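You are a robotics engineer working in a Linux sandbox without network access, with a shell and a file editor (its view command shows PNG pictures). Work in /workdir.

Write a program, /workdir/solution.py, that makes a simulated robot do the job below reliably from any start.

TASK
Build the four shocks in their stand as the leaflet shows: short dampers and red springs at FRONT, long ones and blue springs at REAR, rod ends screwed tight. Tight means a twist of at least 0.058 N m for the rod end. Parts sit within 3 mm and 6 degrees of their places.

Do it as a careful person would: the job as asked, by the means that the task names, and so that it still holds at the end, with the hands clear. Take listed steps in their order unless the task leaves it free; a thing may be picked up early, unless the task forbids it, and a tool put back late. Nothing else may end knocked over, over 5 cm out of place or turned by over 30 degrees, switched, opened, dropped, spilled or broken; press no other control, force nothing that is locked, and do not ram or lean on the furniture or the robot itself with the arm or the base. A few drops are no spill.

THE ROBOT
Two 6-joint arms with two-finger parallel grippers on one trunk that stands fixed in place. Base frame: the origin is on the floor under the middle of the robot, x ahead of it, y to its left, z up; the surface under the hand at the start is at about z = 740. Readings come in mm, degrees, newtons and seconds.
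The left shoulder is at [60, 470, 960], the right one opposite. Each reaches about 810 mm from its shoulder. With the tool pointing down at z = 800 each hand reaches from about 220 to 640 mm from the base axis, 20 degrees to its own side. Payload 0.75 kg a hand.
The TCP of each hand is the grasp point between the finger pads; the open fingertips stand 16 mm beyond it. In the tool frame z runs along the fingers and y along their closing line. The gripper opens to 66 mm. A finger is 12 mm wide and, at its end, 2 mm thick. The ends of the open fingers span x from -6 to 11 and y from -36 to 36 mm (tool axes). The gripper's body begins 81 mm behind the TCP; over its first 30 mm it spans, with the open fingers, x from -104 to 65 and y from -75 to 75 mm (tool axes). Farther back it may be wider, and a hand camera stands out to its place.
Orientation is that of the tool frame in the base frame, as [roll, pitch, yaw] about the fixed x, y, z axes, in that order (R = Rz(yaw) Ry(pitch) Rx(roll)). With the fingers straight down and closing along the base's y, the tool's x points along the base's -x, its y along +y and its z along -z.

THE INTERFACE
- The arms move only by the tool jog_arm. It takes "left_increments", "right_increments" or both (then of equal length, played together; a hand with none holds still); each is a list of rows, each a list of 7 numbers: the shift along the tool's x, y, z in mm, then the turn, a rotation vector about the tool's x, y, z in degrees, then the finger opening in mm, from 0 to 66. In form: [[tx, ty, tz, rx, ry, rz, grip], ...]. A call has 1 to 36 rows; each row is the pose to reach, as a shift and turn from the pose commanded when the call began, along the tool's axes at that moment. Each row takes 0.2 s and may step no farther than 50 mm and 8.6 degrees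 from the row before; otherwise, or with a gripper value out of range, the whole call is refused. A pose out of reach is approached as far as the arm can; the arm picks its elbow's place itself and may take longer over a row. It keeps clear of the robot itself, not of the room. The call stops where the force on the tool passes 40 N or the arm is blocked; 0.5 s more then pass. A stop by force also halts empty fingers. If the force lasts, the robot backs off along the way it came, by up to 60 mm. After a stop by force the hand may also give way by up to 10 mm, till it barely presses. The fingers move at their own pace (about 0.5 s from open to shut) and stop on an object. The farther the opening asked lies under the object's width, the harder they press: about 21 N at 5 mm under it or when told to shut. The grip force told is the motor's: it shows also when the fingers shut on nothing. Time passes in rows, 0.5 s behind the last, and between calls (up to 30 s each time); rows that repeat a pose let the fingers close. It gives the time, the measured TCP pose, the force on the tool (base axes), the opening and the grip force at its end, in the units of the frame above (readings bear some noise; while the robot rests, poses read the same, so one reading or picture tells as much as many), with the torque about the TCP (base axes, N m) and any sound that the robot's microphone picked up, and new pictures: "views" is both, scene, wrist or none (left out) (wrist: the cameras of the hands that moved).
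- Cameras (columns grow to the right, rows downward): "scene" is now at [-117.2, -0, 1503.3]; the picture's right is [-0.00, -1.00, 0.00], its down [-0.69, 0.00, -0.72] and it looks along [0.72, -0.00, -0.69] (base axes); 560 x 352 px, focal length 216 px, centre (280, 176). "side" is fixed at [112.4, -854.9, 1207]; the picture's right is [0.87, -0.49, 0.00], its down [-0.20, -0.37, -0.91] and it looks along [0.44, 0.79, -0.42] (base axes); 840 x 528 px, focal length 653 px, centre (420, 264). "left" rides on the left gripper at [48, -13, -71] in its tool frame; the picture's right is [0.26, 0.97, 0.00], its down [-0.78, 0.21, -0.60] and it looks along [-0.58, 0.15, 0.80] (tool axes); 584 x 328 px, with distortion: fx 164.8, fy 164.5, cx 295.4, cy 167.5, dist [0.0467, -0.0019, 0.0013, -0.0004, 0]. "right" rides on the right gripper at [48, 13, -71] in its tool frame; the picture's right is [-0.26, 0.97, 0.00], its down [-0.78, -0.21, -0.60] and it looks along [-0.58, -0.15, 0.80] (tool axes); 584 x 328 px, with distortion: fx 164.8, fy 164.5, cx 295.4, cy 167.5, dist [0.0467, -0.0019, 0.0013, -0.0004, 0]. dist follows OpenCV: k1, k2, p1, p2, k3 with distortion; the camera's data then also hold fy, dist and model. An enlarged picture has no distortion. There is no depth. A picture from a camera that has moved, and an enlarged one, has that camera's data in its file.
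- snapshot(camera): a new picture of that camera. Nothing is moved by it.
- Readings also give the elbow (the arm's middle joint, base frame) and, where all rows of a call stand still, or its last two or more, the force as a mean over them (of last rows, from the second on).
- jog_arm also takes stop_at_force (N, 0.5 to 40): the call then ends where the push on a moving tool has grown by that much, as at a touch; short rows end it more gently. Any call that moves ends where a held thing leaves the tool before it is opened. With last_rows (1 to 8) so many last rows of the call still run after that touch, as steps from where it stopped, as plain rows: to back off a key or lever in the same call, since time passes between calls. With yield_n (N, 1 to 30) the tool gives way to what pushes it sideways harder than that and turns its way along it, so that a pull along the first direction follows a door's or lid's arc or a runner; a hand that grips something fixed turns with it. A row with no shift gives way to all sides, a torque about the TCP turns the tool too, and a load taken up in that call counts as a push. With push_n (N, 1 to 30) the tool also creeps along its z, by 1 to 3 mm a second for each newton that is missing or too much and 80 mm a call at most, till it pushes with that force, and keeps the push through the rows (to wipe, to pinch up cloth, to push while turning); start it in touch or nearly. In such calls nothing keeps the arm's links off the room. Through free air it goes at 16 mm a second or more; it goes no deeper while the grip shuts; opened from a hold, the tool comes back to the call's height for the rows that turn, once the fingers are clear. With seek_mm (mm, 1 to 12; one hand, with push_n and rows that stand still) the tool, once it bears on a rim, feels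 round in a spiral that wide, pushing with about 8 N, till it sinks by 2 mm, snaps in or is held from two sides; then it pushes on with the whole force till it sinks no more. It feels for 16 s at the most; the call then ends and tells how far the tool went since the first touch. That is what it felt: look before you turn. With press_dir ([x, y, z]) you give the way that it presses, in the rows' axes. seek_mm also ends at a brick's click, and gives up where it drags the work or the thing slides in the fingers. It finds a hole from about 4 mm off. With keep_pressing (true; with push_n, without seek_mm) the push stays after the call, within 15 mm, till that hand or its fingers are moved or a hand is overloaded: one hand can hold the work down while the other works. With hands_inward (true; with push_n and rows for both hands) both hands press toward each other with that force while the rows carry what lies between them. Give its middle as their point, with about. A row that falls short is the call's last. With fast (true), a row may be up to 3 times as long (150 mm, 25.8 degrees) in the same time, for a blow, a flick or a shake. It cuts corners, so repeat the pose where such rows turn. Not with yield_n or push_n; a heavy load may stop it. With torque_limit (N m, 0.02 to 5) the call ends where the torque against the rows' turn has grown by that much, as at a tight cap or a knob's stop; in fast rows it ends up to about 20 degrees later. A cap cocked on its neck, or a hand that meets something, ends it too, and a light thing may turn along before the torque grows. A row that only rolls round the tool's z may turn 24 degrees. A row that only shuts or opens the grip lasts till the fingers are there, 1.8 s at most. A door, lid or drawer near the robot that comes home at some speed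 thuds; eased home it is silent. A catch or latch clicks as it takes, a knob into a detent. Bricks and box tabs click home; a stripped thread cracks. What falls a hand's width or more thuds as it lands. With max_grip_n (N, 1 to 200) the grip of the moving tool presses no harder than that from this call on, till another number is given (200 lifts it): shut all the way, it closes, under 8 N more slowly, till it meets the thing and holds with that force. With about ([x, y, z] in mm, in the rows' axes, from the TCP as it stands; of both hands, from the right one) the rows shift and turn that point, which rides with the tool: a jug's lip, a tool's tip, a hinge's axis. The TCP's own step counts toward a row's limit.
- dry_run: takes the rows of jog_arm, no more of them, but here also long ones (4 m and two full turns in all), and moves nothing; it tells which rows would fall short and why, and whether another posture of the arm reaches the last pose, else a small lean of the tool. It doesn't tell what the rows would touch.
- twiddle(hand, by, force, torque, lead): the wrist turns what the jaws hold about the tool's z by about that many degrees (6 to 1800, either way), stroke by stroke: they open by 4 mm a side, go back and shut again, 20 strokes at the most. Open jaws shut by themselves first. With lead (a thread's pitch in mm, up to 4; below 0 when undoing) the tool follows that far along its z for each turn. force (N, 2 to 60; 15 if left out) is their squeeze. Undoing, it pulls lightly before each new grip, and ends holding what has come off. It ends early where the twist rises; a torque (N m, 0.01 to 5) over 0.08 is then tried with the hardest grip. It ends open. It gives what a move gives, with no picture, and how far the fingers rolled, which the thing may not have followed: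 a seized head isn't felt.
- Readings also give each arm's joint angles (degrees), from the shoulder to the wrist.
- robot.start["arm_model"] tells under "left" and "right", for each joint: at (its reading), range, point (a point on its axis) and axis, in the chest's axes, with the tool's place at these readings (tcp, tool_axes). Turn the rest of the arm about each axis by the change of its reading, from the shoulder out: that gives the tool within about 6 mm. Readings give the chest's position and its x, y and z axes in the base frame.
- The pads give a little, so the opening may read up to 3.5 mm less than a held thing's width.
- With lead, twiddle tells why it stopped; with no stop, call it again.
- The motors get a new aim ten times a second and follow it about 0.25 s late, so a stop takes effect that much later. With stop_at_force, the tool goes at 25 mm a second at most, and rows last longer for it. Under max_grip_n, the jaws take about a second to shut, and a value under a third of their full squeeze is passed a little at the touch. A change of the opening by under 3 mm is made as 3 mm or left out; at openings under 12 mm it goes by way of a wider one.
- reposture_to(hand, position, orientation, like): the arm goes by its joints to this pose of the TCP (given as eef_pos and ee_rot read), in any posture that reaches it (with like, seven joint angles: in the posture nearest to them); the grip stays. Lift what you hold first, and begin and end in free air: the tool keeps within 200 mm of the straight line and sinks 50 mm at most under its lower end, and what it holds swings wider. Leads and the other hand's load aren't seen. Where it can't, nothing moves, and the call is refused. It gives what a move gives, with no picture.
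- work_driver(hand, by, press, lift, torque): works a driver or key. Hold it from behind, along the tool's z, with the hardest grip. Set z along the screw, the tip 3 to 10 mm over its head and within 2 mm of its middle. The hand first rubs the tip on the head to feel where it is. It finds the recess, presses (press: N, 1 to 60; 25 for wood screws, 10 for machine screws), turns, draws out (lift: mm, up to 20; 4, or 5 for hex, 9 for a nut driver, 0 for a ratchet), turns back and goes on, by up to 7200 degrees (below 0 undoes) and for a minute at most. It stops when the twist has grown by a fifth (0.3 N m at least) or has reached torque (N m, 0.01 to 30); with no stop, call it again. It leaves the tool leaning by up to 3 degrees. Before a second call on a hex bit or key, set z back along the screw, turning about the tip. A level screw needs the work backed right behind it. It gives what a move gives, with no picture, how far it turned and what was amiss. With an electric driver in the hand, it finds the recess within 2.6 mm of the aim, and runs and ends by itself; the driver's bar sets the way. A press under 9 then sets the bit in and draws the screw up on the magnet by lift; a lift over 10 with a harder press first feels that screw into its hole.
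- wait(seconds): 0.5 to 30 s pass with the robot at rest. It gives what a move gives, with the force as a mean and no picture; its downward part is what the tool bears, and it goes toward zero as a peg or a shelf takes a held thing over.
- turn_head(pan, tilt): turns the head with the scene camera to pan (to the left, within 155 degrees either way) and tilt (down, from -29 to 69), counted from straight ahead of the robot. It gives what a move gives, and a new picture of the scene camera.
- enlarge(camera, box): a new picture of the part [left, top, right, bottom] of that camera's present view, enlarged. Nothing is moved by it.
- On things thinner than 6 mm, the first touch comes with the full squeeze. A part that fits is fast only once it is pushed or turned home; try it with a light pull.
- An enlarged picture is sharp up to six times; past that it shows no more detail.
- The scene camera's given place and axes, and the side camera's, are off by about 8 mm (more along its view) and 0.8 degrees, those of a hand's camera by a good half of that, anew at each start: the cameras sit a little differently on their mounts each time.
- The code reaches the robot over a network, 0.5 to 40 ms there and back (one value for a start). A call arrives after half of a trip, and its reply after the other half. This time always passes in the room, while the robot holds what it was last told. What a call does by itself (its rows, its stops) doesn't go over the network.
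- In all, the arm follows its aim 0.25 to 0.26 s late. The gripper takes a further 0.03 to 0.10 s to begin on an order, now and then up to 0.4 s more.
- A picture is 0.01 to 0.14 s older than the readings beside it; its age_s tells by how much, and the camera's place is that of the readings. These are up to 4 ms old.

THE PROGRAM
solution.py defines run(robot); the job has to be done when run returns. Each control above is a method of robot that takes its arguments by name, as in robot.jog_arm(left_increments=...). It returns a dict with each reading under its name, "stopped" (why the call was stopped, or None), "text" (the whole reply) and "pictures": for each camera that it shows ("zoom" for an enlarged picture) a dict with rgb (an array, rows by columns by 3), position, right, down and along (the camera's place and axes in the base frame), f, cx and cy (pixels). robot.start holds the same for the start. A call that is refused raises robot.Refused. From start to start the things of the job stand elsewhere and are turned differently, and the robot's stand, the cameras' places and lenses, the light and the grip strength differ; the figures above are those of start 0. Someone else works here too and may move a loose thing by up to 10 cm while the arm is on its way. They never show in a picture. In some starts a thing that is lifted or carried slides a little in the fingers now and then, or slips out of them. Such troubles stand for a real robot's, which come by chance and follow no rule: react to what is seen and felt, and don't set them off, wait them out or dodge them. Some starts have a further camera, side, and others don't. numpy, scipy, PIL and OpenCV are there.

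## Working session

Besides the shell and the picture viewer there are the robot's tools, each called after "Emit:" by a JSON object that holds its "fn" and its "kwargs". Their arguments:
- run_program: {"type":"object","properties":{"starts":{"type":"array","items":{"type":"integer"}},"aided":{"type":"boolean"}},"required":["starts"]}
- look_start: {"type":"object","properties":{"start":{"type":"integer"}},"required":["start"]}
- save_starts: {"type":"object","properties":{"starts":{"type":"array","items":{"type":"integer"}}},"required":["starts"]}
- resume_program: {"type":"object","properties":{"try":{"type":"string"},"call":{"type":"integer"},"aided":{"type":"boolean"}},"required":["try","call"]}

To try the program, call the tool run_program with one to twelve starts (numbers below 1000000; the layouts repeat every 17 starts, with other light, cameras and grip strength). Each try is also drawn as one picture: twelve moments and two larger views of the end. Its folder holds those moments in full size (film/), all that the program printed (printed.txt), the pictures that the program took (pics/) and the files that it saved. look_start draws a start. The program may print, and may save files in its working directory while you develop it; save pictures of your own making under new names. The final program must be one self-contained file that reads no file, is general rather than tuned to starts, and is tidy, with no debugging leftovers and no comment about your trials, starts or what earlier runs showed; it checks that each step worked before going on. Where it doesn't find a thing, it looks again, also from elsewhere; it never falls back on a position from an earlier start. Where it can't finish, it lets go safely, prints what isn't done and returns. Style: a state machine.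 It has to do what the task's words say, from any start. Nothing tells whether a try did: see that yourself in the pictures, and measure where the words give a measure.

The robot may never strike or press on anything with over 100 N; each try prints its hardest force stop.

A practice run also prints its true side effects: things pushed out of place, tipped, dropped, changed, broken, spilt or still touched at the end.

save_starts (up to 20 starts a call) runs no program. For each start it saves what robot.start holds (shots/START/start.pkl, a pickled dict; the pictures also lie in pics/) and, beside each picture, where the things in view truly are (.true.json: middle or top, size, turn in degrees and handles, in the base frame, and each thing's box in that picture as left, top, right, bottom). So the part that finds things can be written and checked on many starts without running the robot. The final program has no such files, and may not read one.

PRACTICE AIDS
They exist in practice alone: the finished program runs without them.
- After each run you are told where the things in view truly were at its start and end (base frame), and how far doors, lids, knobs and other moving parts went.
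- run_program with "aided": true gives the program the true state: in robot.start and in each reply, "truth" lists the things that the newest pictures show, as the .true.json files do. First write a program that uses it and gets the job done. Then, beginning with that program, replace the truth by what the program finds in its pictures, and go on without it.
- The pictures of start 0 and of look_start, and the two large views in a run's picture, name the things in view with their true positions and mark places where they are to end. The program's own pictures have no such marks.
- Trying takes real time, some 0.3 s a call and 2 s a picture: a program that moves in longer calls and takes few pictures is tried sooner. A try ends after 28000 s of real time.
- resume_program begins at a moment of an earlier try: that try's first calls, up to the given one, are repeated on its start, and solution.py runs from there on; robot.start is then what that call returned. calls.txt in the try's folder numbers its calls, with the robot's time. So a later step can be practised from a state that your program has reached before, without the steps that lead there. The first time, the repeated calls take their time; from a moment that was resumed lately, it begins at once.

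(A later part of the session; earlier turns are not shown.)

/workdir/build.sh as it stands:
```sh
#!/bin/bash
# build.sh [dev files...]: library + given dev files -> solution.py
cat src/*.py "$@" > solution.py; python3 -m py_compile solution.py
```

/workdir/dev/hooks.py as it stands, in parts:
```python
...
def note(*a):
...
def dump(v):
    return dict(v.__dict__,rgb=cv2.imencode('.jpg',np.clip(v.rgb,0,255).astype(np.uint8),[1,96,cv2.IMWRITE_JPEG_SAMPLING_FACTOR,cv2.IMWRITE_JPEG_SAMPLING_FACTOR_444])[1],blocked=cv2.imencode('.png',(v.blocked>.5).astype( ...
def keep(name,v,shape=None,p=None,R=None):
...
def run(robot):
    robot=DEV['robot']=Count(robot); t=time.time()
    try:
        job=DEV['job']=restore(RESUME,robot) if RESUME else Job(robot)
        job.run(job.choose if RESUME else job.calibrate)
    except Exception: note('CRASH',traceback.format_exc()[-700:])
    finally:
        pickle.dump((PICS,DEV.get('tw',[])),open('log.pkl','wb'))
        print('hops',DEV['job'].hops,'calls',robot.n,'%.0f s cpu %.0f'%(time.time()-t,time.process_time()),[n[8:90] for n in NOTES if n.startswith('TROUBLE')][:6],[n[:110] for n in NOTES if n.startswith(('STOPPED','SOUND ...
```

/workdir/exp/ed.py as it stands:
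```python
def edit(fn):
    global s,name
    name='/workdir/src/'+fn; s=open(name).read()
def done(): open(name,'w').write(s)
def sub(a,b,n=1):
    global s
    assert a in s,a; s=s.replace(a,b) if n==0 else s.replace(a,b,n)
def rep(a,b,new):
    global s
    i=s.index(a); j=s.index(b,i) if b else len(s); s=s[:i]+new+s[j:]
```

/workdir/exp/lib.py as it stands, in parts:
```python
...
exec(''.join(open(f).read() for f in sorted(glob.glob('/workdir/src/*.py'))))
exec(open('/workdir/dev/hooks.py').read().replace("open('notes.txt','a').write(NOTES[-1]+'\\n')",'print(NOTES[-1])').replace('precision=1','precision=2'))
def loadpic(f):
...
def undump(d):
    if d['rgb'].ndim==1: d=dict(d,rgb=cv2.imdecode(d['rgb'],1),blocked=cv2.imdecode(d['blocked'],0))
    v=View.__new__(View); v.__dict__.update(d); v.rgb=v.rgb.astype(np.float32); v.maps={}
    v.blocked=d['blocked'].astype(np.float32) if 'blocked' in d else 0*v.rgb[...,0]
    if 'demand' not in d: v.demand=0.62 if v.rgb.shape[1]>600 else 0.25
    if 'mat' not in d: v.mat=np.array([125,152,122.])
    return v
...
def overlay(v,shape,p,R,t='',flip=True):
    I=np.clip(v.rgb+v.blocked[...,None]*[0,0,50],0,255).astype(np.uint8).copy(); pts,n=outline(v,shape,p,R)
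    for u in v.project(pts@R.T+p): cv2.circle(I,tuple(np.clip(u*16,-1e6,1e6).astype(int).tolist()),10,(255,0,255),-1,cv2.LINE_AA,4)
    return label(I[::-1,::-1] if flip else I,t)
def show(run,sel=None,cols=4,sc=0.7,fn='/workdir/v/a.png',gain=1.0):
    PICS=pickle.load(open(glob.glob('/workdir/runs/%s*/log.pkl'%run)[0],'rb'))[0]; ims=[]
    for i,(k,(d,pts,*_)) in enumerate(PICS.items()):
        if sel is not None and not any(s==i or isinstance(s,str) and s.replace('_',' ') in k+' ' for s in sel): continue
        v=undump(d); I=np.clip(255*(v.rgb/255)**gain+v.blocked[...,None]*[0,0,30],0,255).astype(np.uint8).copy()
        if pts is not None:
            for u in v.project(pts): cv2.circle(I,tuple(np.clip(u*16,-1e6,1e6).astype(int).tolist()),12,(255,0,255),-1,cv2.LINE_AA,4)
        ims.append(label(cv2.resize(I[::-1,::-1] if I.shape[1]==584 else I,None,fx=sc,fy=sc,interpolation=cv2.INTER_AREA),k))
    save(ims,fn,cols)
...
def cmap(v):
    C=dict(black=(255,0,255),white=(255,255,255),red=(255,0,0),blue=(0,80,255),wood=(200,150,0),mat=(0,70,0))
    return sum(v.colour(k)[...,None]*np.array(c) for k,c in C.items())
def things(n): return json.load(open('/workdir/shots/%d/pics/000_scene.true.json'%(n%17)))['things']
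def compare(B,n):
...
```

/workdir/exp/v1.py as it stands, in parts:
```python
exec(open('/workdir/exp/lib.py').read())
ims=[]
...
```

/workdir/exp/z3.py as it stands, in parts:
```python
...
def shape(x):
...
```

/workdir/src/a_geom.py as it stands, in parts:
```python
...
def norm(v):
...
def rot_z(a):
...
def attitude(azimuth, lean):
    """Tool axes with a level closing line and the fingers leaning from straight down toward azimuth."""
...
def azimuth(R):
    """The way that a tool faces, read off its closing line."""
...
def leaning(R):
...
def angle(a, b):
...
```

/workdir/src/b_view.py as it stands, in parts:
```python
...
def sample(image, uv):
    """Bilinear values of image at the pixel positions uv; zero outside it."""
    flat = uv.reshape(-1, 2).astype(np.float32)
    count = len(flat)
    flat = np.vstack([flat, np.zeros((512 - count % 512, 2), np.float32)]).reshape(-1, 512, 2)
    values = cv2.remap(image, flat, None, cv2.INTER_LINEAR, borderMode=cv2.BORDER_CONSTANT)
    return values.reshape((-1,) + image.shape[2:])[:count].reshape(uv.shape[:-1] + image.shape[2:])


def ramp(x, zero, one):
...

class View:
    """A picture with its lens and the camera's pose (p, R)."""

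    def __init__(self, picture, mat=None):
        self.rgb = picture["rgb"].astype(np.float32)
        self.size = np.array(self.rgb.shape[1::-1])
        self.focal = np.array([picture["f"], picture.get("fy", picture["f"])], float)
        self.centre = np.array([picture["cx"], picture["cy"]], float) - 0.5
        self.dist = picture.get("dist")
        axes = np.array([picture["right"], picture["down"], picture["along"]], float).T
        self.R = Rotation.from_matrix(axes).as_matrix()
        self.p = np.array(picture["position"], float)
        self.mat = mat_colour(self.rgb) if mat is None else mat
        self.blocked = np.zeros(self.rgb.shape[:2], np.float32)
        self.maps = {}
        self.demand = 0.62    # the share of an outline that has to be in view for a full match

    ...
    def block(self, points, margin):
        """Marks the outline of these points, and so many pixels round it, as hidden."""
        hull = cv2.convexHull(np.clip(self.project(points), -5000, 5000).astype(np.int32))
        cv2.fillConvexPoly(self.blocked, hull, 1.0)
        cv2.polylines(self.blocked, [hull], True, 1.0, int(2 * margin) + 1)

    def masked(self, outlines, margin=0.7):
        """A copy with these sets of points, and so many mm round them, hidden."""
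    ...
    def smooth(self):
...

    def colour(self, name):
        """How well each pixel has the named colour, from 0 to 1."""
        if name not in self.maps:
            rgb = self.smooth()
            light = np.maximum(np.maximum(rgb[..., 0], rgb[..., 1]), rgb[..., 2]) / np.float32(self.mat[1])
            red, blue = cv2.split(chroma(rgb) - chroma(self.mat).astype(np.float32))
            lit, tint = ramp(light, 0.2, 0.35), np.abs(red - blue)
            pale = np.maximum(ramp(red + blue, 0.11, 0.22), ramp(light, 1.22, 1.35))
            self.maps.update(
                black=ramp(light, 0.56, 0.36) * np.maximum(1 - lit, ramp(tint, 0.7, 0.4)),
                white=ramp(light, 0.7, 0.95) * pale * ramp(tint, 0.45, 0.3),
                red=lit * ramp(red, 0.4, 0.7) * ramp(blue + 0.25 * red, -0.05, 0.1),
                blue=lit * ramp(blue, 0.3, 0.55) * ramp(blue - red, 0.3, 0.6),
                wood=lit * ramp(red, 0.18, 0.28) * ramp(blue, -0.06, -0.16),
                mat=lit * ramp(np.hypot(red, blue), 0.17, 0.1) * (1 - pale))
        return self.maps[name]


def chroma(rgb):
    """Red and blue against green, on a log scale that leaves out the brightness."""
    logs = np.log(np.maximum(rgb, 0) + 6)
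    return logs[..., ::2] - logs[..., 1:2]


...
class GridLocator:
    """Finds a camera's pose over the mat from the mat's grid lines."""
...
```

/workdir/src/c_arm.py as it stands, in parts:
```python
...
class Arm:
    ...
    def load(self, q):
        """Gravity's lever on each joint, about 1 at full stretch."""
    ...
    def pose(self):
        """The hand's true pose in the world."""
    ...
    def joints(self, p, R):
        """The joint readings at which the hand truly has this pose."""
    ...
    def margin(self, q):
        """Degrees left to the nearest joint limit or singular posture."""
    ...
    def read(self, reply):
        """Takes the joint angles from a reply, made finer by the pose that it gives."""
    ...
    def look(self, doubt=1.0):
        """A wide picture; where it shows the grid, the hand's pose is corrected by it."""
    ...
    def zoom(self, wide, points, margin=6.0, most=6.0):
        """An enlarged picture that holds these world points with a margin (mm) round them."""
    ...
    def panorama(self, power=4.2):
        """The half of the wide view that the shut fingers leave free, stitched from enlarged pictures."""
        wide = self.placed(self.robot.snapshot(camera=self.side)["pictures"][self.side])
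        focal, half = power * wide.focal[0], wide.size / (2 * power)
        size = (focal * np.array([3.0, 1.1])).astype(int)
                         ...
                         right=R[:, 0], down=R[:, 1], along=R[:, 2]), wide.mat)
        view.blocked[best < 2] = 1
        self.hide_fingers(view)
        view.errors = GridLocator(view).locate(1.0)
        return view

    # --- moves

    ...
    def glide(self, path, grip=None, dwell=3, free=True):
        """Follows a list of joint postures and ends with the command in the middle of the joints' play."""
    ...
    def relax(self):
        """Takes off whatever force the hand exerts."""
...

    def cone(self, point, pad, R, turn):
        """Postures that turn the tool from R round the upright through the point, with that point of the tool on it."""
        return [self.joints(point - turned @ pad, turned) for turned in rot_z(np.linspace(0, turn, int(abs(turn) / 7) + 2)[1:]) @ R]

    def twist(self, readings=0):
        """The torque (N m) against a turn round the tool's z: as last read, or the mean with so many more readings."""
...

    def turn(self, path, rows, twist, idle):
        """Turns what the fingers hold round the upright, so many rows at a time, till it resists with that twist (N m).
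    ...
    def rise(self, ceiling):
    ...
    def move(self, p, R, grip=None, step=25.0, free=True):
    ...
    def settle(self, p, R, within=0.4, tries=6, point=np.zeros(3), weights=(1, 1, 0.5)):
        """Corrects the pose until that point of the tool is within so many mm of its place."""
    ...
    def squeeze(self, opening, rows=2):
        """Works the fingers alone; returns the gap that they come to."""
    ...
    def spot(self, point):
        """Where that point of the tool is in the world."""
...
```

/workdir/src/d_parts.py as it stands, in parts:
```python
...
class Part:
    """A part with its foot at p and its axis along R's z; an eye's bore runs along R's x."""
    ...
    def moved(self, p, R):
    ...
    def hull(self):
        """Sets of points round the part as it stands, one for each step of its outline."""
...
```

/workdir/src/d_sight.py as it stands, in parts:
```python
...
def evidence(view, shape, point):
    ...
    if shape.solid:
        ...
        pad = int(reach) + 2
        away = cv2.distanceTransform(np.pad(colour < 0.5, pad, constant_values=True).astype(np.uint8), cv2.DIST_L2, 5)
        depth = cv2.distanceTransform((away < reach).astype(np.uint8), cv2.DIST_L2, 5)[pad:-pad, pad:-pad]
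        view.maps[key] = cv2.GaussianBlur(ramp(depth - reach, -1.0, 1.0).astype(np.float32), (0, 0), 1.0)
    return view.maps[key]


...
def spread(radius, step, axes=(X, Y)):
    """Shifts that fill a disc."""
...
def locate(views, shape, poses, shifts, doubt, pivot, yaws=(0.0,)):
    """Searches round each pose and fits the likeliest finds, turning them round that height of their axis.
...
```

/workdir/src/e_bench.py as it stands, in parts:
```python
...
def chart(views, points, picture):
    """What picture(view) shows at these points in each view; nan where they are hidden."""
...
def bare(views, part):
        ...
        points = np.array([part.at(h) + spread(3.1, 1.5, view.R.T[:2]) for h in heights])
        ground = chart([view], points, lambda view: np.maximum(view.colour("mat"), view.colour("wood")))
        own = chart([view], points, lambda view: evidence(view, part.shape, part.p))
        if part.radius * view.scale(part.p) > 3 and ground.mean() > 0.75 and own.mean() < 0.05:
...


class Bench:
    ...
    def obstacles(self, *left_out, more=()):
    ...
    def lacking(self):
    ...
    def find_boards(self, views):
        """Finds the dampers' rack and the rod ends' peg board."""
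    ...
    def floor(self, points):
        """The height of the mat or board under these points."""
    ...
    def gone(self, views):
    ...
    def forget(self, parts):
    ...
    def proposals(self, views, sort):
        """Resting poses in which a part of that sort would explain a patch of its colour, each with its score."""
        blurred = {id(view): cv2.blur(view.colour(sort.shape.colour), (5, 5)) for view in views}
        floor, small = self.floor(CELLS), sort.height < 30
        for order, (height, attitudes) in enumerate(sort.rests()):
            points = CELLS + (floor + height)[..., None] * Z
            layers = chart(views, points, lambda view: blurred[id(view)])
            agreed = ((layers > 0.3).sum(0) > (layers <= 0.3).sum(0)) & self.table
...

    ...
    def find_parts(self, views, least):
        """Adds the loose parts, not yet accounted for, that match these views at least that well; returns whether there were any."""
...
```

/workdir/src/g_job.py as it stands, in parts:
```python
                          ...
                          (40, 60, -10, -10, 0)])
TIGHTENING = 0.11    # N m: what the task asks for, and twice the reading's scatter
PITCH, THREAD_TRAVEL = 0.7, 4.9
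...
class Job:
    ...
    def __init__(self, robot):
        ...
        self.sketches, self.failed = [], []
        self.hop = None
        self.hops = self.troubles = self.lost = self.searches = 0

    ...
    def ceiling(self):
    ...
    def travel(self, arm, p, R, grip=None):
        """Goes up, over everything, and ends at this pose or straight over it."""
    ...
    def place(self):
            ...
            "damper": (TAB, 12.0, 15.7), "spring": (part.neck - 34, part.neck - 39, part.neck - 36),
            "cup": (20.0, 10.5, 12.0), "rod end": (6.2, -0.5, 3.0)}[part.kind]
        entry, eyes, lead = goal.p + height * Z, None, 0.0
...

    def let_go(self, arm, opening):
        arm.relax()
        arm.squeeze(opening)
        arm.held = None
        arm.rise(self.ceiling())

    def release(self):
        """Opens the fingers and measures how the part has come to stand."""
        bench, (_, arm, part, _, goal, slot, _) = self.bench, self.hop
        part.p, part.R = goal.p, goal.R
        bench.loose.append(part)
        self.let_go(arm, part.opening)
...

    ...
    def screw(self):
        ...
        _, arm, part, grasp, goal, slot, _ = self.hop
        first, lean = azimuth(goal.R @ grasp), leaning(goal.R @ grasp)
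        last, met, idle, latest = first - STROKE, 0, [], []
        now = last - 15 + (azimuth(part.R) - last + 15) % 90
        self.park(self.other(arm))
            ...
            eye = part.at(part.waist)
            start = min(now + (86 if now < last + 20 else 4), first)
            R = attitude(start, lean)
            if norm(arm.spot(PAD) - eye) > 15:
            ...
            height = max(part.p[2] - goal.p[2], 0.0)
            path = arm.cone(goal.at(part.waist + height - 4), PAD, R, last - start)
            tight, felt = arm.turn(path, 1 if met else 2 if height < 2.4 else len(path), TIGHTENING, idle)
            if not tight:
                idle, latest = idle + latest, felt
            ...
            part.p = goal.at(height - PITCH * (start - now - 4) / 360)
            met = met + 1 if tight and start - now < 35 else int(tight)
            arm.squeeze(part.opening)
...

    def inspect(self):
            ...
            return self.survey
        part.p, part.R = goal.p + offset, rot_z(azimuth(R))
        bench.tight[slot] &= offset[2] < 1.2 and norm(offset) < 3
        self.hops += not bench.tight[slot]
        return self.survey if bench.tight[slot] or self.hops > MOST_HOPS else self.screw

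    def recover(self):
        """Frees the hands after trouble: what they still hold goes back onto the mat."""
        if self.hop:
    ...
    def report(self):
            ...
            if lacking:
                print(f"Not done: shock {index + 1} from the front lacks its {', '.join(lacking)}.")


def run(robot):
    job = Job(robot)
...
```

```bash
cd /workdir; cp -r src keep/src058; cat > /tmp/e1.py <<'E'
exec(open('/workdir/exp/ed.py').read())
edit('b_view.py')
sub('''    """Bilinear values of image at the pixel positions uv; zero outside it."""''','''    """Bilinear values of image at the pixel positions uv, zero outside it; a mask of bytes reads from 0 to 1."""''')
sub('''    values = cv2.remap(image, flat, None, cv2.INTER_LINEAR, borderMode=cv2.BORDER_CONSTANT)
''','''    values = cv2.remap(image, flat, None, cv2.INTER_LINEAR, borderMode=cv2.BORDER_CONSTANT)
    values = values / np.float32(255 if image.dtype == np.uint8 and image.ndim == 2 else 1)
''')
sub('''class View:
''','''def as_bytes(mask):
    return (255 * mask + 0.5).astype(np.uint8)


class View:
''')
sub('''self.blocked = np.zeros(self.rgb.shape[:2], np.float32)''','''self.blocked = np.zeros(self.rgb.shape[:2], np.uint8)''')
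sub('''cv2.fillConvexPoly(self.blocked, hull, 1.0)''','''cv2.fillConvexPoly(self.blocked, hull, 255)''')
sub('''True, 1.0, int(2 * margin) + 1)''','''True, 255, int(2 * margin) + 1)''')
rep('''    def colour(self, name):''','''def chroma(rgb):''','''    def colour(self, name):
        """A mask of how well each pixel has the named colour."""
        if name not in self.maps:
            strips = [colours(strip.astype(np.float32), self.mat) for strip in np.array_split(self.smooth(), self.size[1] // 100)]
            self.maps.update({key: np.concatenate([strip[key] for strip in strips]) for key in strips[0]})
        return self.maps[name]


def colours(rgb, mat):
    """Masks of the colours that the things have, judged against the mat's colour."""
    light = np.maximum(np.maximum(rgb[..., 0], rgb[..., 1]), rgb[..., 2]) / np.float32(mat[1])
    red, blue = cv2.split(chroma(rgb) - chroma(mat).astype(np.float32))
    lit, tint = ramp(light, 0.2, 0.35), np.abs(red - blue)
    pale = np.maximum(ramp(red + blue, 0.11, 0.22), ramp(light, 1.22, 1.35))
    return dict(black=as_bytes(ramp(light, 0.56, 0.36) * np.maximum(1 - lit, ramp(tint, 0.7, 0.4))),
                white=as_bytes(ramp(light, 0.7, 0.95) * pale * ramp(tint, 0.45, 0.3)),
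                red=as_bytes(lit * ramp(red, 0.4, 0.7) * ramp(blue + 0.25 * red, -0.05, 0.1)),
                blue=as_bytes(lit * ramp(blue, 0.3, 0.55) * ramp(blue - red, 0.3, 0.6)),
                wood=as_bytes(lit * ramp(red, 0.18, 0.28) * ramp(blue, -0.06, -0.16)),
                mat=as_bytes(lit * ramp(np.hypot(red, blue), 0.17, 0.1) * (1 - pale)))


''')
done()
edit('d_sight.py')
sub('np.pad(colour < 0.5, pad','np.pad(colour < 128, pad')
sub('''cv2.GaussianBlur(ramp(depth - reach, -1.0, 1.0).astype(np.float32), (0, 0), 1.0)''','''cv2.GaussianBlur(as_bytes(ramp(depth - reach, -1.0, 1.0)), (0, 0), 1.0)''')
done()
edit('e_bench.py')
sub('''        ground = chart([view], points, lambda view: np.maximum(view.colour("mat"), view.colour("wood")))
''','''        ground = np.maximum(chart([view], points, lambda view: view.colour("mat")), chart([view], points, lambda view: view.colour("wood")))
''')
sub('''        blurred = {id(view): cv2.blur(view.colour(sort.shape.colour), (5, 5)) for view in views}
''','')
sub('''lambda view: blurred[id(view)])''','''lambda view: cv2.blur(view.colour(sort.shape.colour), (5, 5)))''')
done()
edit('c_arm.py')
sub('view.blocked[best < 2] = 1','view.blocked[best < 2] = 255')
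sub('''        view.errors = GridLocator(view).locate(1.0)
        return view
''','''        view.errors = GridLocator(view).locate(1.0)
        view.rgb = cv2.convertScaleAbs(view.rgb)
        return view
''')
sub('''    def cone(self, point, pad, R, turn):''','''    def cone(self, point, pad, R, turn, step=7.0):''')
sub('int(abs(turn) / 7) + 2','int(abs(turn) / step) + 2')
done()
E
python3 /tmp/e1.py
python3 - <<'E'
import re
p='/workdir/exp/lib.py'; s=open(p).read()
s=s.replace("v.blocked=d['blocked'].astype(np.float32) if 'blocked' in d else 0*v.rgb[...,0]","v.blocked=(255*(d['blocked']>.5)).astype(np.uint8) if 'blocked' in d else np.zeros(v.rgb.shape[:2],np.uint8)\n    if v.rgb.shape[1]>600: v.rgb=v.rgb.astype(np.uint8)")
s=s.replace("v.blocked[...,None]*[0,0,50]","v.blocked[...,None]*[0,0,.2]").replace("v.blocked[...,None]*[0,0,30]","v.blocked[...,None]*[0,0,.12]").replace("v.colour(k)[...,None]*np.array(c)","v.colour(k)[...,None]/255*np.array(c)")
open(p,'w').write(s)
p='/workdir/dev/hooks.py'; s=open(p).read()
s=s.replace("(v.blocked>.5)","(v.blocked>127)").replace("'%.0f s cpu %.0f'%(time.time()-t,time.process_time())","'%.0f s cpu %.0f mem %d'%(time.time()-t,time.process_time(),__import__('resource').getrusage(0).ru_maxrss/1024)")
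open(p,'w').write(s)
E
cat > exp/m1.py <<'E'
exec(open('/workdir/exp/lib.py').read())
import resource
for run,n in (('055_start53',53),('055_start50',50),('055_start40',40),('055_start51',51),('055_start55',55),('055_start56',56),('055_start58',58),('055_start59',59)):
    P=pickle.load(open('/workdir/runs/%s/log.pkl'%run,'rb'))[0]
    ds=[v[0] for k,v in P.items() if 'h0 pano' in k]; del P
    j=load(run,1); B=j.bench; B.loose=[]; B.boards={}; t=time.time(); views=[]
    for k in range(0,len(ds),2):
        views+=[undump(d) for d in ds[k:k+2]]
        B.find_boards(views); B.forget(B.gone(views))
        while B.lacking() and B.find_parts(views,(0.8,0.7,0.55,0.55,0.48)[k//2]): pass
    print(run,len(ds),compare(B,n),'%.0fs'%(time.time()-t),resource.getrusage(0).ru_maxrss//1024)
E
python3 exp/m1.py
```

```text
055_start53 6 [] 9s 331
055_start50 4 [] 6s 331
055_start40 6 [] 8s 331
055_start51 4 ['yaw [ 553. -372.   26.] 25', 'rod end [ 579. -476.    5.] err [-2.  1.  1.] tilt 85/95'] 7s 331
055_start55 4 ['rod end [576. -85.   5.] err [-1.  1.  1.] tilt 85/95'] 7s 331
055_start56 2 [] 5s 331
055_start58 4 [] 6s 331
055_start59 4 ['yaw [ 542. -167.   26.] -55', 'yaw [ 516. -200.   26.] -22', 'rod end [ 608. -350.    5.] err [-1.  1.  1.] tilt 85/95'] 7s 331
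```

```bash
cd /workdir; cat > /tmp/e2.py <<'E'
exec(open('/workdir/exp/ed.py').read())
edit('c_arm.py')
rep('''    def cone(self, point''','''    def twist(self''','''    def cone(self, point, pad, R, turn, step=7.0):
        """Postures that turn the tool from R round the upright through the point, with the pad on it, as far as the arm reaches."""
        attitudes = rot_z(np.linspace(0, turn, int(abs(turn) / step) + 2)[1:]) @ R
        postures = (self.joints(point - turned @ pad, turned) for turned in attitudes)
        return list(itertools.takewhile(lambda q: self.margin(q) > 0, postures)) or [self.q]

''')
done()
edit('g_job.py')
sub('TIGHTENING = 0.11 ','TIGHTENING = 0.09 ')
sub('"rod end": (6.2, -0.5, 3.0)','"rod end": (6.2, 0.5, 3.0)')
rep('''    def let_go(self''','''    def release(self''','''    def let_go(self, arm, opening):
        """Opens as wide as there is room for, which frees a fingertip that has caught between coils, and lifts the hand."""
        arm.relax()
        (p, R), obstacles, openings = arm.pose(), self.bench.obstacles(arm.held), opening + np.array([0, 4, 8, 12])
        room = np.array([obstacles.room(p[None], R[None], gap, min(arm.held.floor(), STAND_TOP))[0] for gap in openings])
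        arm.squeeze(openings[room >= min(room[0], 2.0)].max())
        note("open", arm.gap)
        arm.held = None
        arm.rise(self.ceiling())

''')
sub('''            start = min(now + (86 if now < last + 20 else 4), first)
''','''            start = now + 9 if met else now + 92 if now < last + 6 else now + 2
''')
sub('''            path = arm.cone(goal.at(part.waist + height - 4), PAD, R, last - start)
            tight, felt = arm.turn(path, 1 if met else 2 if height < 2.4 else len(path), TIGHTENING, idle)
''','''            path = arm.cone(goal.at(part.waist + height - 4), PAD, R, min(last - start, -22 * met), 4.0 if met else 7.0)
            tight, felt = arm.turn(path, 1 if met or height < 2.2 else len(path), TIGHTENING, idle)
''')
sub('''        first, lean = azimuth(goal.R @ grasp), leaning(goal.R @ grasp)
        last, met, idle, latest = first - STROKE, 0, [], []
''','''        last, lean = azimuth(goal.R @ grasp) - STROKE, leaning(goal.R @ grasp)
        met, idle, latest = 0, [], []
''')
sub('''met + 1 if tight and start - now < 35 else int(tight)''','''met + 1 if tight and start - now < 40 else int(tight)''')
done()
E
python3 /tmp/e2.py; cat > exp/c1.py <<'E'
exec(open('/workdir/exp/lib.py').read())
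for run in ('055_start51','055_start55','055_start50','055_start40','055_start56','055_start58','055_start59','051_start50'):
    P=pickle.load(open('/workdir/runs/%s/log.pkl'%run,'rb'))[0]; out=[]
    hs=sorted({int(k.split()[1][1:]) for k in P if 'seated' in k})
    j=load(run,max(int(f.split('ck')[-1][:-4]) for f in glob.glob('/workdir/runs/%s/ck*.pkl'%run))); B=j.bench
    for h in hs:
        items=[v for k,v in P.items() if 'h%d seated'%h in k][-2:]; p,R=items[-1][2]; items=[v for v in items if v[2][0] is p or np.allclose(v[2][0],p)]
        slot=int(np.argmin([norm((B.slot(i)-p)[:2]) for i in range(4)])); cup=B.due(slot,'cup'); end=Part('rod end',False,p,R)
        views=[undump(v[0]).masked(end.hull()) for v in items]
        q,S,score,share=locate(views,CUP_EDGES,[(p-13.8*R[:,2],R)],spread(7,1.0),[2,2,1,3,3,0.1],9)
        out.append('h%d#%d %.2f %.2f %.1f %.0f'%(h,slot,score,share,norm((q+13.8*S[:,2]-p)[:2]),angle(S[:,2],Z)))
    print(run,' | '.join(out))
E
python3 exp/c1.py
```

```text
055_start51 h16#3 0.93 0.96 0.8 0 | h17#2 0.91 0.95 0.5 0 | h19#1 0.68 0.66 1.1 1 | h20#1 0.87 0.93 0.9 1 | h23#0 0.89 0.93 5.9 2
055_start55 h18#3 0.89 0.95 0.6 1 | h20#1 0.83 0.95 5.1 6 | h22#0 0.92 0.96 0.5 1 | h24#2 0.87 0.93 0.9 0
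055_start50 h15#3 0.93 0.96 0.4 0 | h16#2 0.92 0.97 0.3 0 | h20#0 0.23 0.32 6.0 10 | h23#0 0.90 0.97 0.2 0 | h26#1 0.89 0.96 1.8 1
055_start40 h17#0 0.92 0.93 0.4 1 | h19#3 0.93 0.96 0.6 0 | h22#2 0.95 0.88 0.4 0 | h26#1 0.84 0.94 0.2 0
055_start56 h16#3 0.85 0.96 0.5 1 | h18#2 0.90 0.94 0.3 1 | h20#1 0.91 0.94 0.2 1 | h22#0 0.92 0.99 0.2 0
055_start58 h14#3 0.92 0.97 0.4 0 | h16#1 0.90 0.96 0.3 1 | h18#2 0.88 0.96 0.3 1 | h21#0 0.93 0.96 0.1 0
055_start59 h17#3 0.91 0.94 0.6 1 | h20#0 0.94 0.96 0.4 0 | h22#1 0.91 0.89 0.1 1 | h25#2 0.83 0.91 0.6 1
051_start50 h15#3 0.95 0.95 0.4 0 | h16#2 0.89 0.97 0.1 0 | h18#0 0.93 0.98 0.1 0 | h21#1 0.81 0.95 5.8 1
```

```bash
cd /workdir; cat > dev/t20.py <<'E'
RESUME='/workdir/runs/055_start55/ck21.pkl'
def _t(self):
  try:
    B=self.bench; A=self.arms[1]; cup=B.shocks[1][2]; y=cup.p[1]
    def tr(n):
        t=self.robot.snapshot(camera='scene').get('truth',[])
        print(n,A.gap,[(x['name'][:8],x['centre'],x['tilt'],x['yaw']) for x in t if abs(x['centre'][0]-505)<15 and abs(x['centre'][1]-78)<15])
    tr('start')
    R=attitude(0,30); c=cup.p+3*Z+[0,3,0]
    self.travel(A,c-R@PAD,R,44); A.look()
    def pic(n): keep(n,A.zoom(A.look(),[A.spot(PAD),A.spot(PAD)-5*Z],22)); tr(n)
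    A.move(c+20*Z-R@PAD,R); A.settle(c-R@PAD,R,0.7,5); pic('open'); A.squeeze(0); pic('shut'); self.robot.wait(seconds=5); A.squeeze(0); pic('5s')
    A.squeeze(46); pic('wide'); A.squeeze(0); pic('shut2'); A.squeeze(46)
    # unscrew
    e=B.shocks[1][3]; eye=e.at(e.waist); A.rise(self.ceiling()); az=azimuth(e.R); now=-90+(az+90)%90; print('eye',az,now)
    R=attitude(now,25); self.travel(A,eye-R@PAD,R,26); A.move(eye+20*Z-R@PAD,R)
    for k in range(5):
        R=attitude(now,25); A.settle(eye-R@PAD,R,1.5,3); A.squeeze(0); A.glide(A.cone(eye-3*Z,PAD,R,0-now),free=False); A.squeeze(26); now=-90
        A.glide(A.cone(eye,PAD,attitude(0,25),-90 if k<4 else -1)); tr('undo')
    R=attitude(0,30); A.squeeze(44); A.settle(c-R@PAD,R,0.7,5); pic('open'); A.squeeze(0); pic('shut'); self.robot.wait(seconds=5); A.squeeze(0); pic('5s'); A.squeeze(46); pic('wide')
  except Trouble as t: note(t)
  return None
_t.__name__='choose'; Job.choose=_t
E
./build.sh dev/hooks.py dev/t20.py
```

```text
(no output)
```

Emit:
{"fn": "resume_program", "kwargs": {"try": "055_start55", "call": 1511, "aided": true}}

```text
start 55: the program ran to its end; ended at 2353 s after 81 calls; force stops 0; side effects: none; picture: runs/059_start55/film.png
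truly, at the start (base frame, mm): short damper middle [558.0, 305.0, 801.0], turned -107.0 degrees; red spring middle [455.0, 241.0, 769.0], turned -96.0 degrees; spring cup middle [752.0, -324.0, 747.0], turned -158.0 degrees; short damper middle [571.0, 400.0, 801.0], turned -100.0 degrees; red spring middle [446.0, 366.0, 769.0], turned -53.0 degrees; spring cup middle [408.0, -44.0, 747.0], turned 144.0 degrees; long damper middle [564.0, 353.0, 809.0], turned -93.0 degrees; blue spring middle [376.0, 173.0, 777.0], turned 156.0 degrees; spring cup middle [561.0, 25.0, 747.0], turned -175.0 degrees; long damper middle [551.0, 258.0, 809.0], turned -86.0 degrees; blue spring middle [437.0, 304.0, 777.0], turned 113.0 degrees; spring cup middle [582.0, -346.0, 747.0], turned -107.0 degrees; rod end middle [577.0, -62.0, 745.0], turned 161.0 degrees; rod end middle [576.0, -85.0, 745.0], turned -108.0 degrees; rod end middle [509.0, -242.0, 766.0], turned -52.0 degrees; rod end middle [530.0, -278.0, 766.0], turned -42.0 degrees
truly, at the end (base frame, mm): short damper middle [505.0, 134.0, 805.0], turned -90.0 degrees; red spring middle [505.0, 134.0, 814.0], turned 123.0 degrees; spring cup middle [505.0, 22.0, 862.0], turned -146.0 degrees; short damper middle [505.0, 78.0, 805.0], turned -90.0 degrees; red spring middle [504.0, 77.0, 813.0], turned -5.0 degrees; spring cup middle [505.0, 134.0, 846.0], turned 155.0 degrees; long damper middle [505.0, 22.0, 813.0], turned -89.0 degrees; blue spring middle [505.0, 22.0, 822.0], turned 97.0 degrees; spring cup middle [505.0, 83.0, 845.0], turned 114.0 degrees; long damper middle [505.0, -34.0, 813.0], turned -92.0 degrees; blue spring middle [505.0, -34.0, 822.0], turned -20.0 degrees; spring cup middle [505.0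, -34.0, 862.0], turned -52.0 degrees; rod end middle [355.0, -146.0, 745.0], turned -164.0 degrees; rod end middle [353.0, -285.0, 745.0], turned 166.0 degrees; rod end middle [505.0, 78.0, 866.0], turned 176.0 degrees; rod end middle [505.0, -34.0, 881.0], turned -65.0 degrees
.0 [('short da', [505.0, 78.0, 806.0], 0, -97.0), ('red spri', [504.0, 77.0, 814.0], 0, -12.0), ('spring c', [506.0, 82.0, 846.0], 6, 107.0), ('rod end', [505.0, 77.0, 866.0], 0, 166.0)]
wide 45.8 [('short da', [505.0, 78.0, 805.0], 0, -93.0), ('red spri', [504.0, 77.0, 813.0], 0, -7.0), ('spring c', [506.0, 83.0, 845.0], 5, 112.0), ('rod end', [505.0, 78.0, 865.0], 0, 170.0)]
shut2 29.0 [('short da', [505.0, 77.0, 805.0], 1, -96.0), ('red spri', [504.0, 76.0, 814.0], 1, -11.0), ('spring c', [506.0, 81.0, 845.0], 6, 108.0), ('rod end', [505.0, 76.0, 865.0], 1, 167.0)]
eye 83.56774402867578 -6.432255971324224
undo 25.9 [('short da', [505.0, 78.0, 805.0], 0, -86.0), ('red spri', [504.0, 77.0, 813.0], 0, -1.0), ('spring c', [505.0, 83.0, 845.0], 5, 118.0), ('rod end', [505.0, 78.0, 865.0], 0, 180.0)]
undo 25.5 [('short da', [505.0, 78.0, 805.0], 0, -86.0), ('red spri', [504.0, 77.0, 813.0], 0, -1.0), ('spring c', [505.0, 83.0, 845.0], 5, 118.0), ('rod end', [505.0, 78.0, 865.0], 0, -91.0)]
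undo 25.5 [('short da', [505.0, 78.0, 805.0], 0, -87.0), ('red spri', [504.0, 77.0, 813.0], 0, -2.0), ('spring c', [505.0, 83.0, 845.0], 5, 117.0), ('rod end', [505.0, 78.0, 865.0], 0, -1.0)]
undo 25.5 [('short da', [505.0, 78.0, 805.0], 0, -87.0), ('red spri', [504.0, 77.0, 813.0], 0, -1.0), ('spring c', [505.0, 83.0, 845.0], 5, 117.0), ('rod end', [505.0, 78.0, 865.0], 0, 89.0)]
undo 25.5 [('short da', [505.0, 78.0, 805.0], 0, -87.0), ('red spri', [504.0, 77.0, 813.0], 0, -1.0), ('spring c', [505.0, 83.0, 845.0], 5, 118.0), ('rod end', [505.0, 78.0, 866.0], 0, 179.0)]
open 43.8 [('short da', [505.0, 78.0, 805.0], 0, -87.0), ('red spri', [504.0, 77.0, 813.0], 0, -1.0), ('spring c', [505.0, 83.0, 845.0], 5, 118.0), ('rod end', [505.0, 78.0, 866.0], 0, 179.0)]
shut 29.7 [('short da', [504.0, 78.0, 806.0], 1, -89.0), ('red spri', [503.0, 77.0, 814.0], 1, -4.0), ('spring c', [504.0, 83.0, 846.0], 5, 116.0), ('rod end', [504.0, 78.0, 866.0], 1, 177.0)]
5s 29.7 [('short da', [504.0, 78.0, 807.0], 1, -90.0), ('red spri', [503.0, 77.0, 815.0], 1, -5.0), ('spring c', [504.0, 83.0, 846.0], 6, 114.0), ('rod end', [503.0, 77.0, 867.0], 1, 176.0)]
wide 45.8 [('short da', [505.0, 78.0, 805.0], 0, -90.0), ('red spri', [504.0, 77.0, 813.0], 0, -5.0), ('spring c', [505.0, 83.0, 845.0], 5, 114.0), ('rod end', [505.0, 78.0, 866.0], 0, 176.0)]
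Not done: shock 1 from the front lacks its rod end.
Not done: shock 3 from the front lacks its rod end.
hops 20 calls 1592 83 s cpu 1 mem 119 [] [] []
```

```bash
cd /workdir; cat > /tmp/e3.py <<'E'
exec(open('/workdir/exp/ed.py').read())
edit('g_job.py')
sub('''        part.p, part.R = goal.p + offset, rot_z(azimuth(R))
        bench.tight[slot] &=''','''        part.p, part.R = goal.p + offset, rot_z(azimuth(R))
        cup = bench.shocks[slot][-2]
        views = [view.masked(part.moved(p, R).hull()) for view in views]
        cup_p, cup_R, score, _ = locate(views, CUP_EDGES, [(p - cup.height * R[:, 2], R)], spread(7, 1.0), [2, 2, 1, 3, 3, 0.1], cup.middle)
        note("cupoff", score, norm((cup.moved(cup_p, cup_R).at(cup.height) - p)[:2]))
        self.askew[slot] = score > 0.6 and norm((cup.moved(cup_p, cup_R).at(cup.height) - p)[:2]) > 3
        bench.tight[slot] &=''')
sub('''        self.hop = None
''','''        self.hop, self.askew = None, [False] * len(SLOT_PLACES)
''')
sub('''lacks its {', '.join(lacking)}.")
''','''lacks its {', '.join(lacking)}.")
            if self.askew[index]:
                print(f"Not done: the cup of shock {index + 1} from the front is jammed off its seat.")
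''')
done()
E
python3 /tmp/e3.py; sed -i 's/^    if not getattr(obj.bench,.deck.,0).*/    if not hasattr(obj,"askew"): obj.askew=[False]*4/' dev/hooks.py; cat dev/opt.py; ./build.sh dev/hooks.py dev/opt.py
```

```text
UNTIL=999
```

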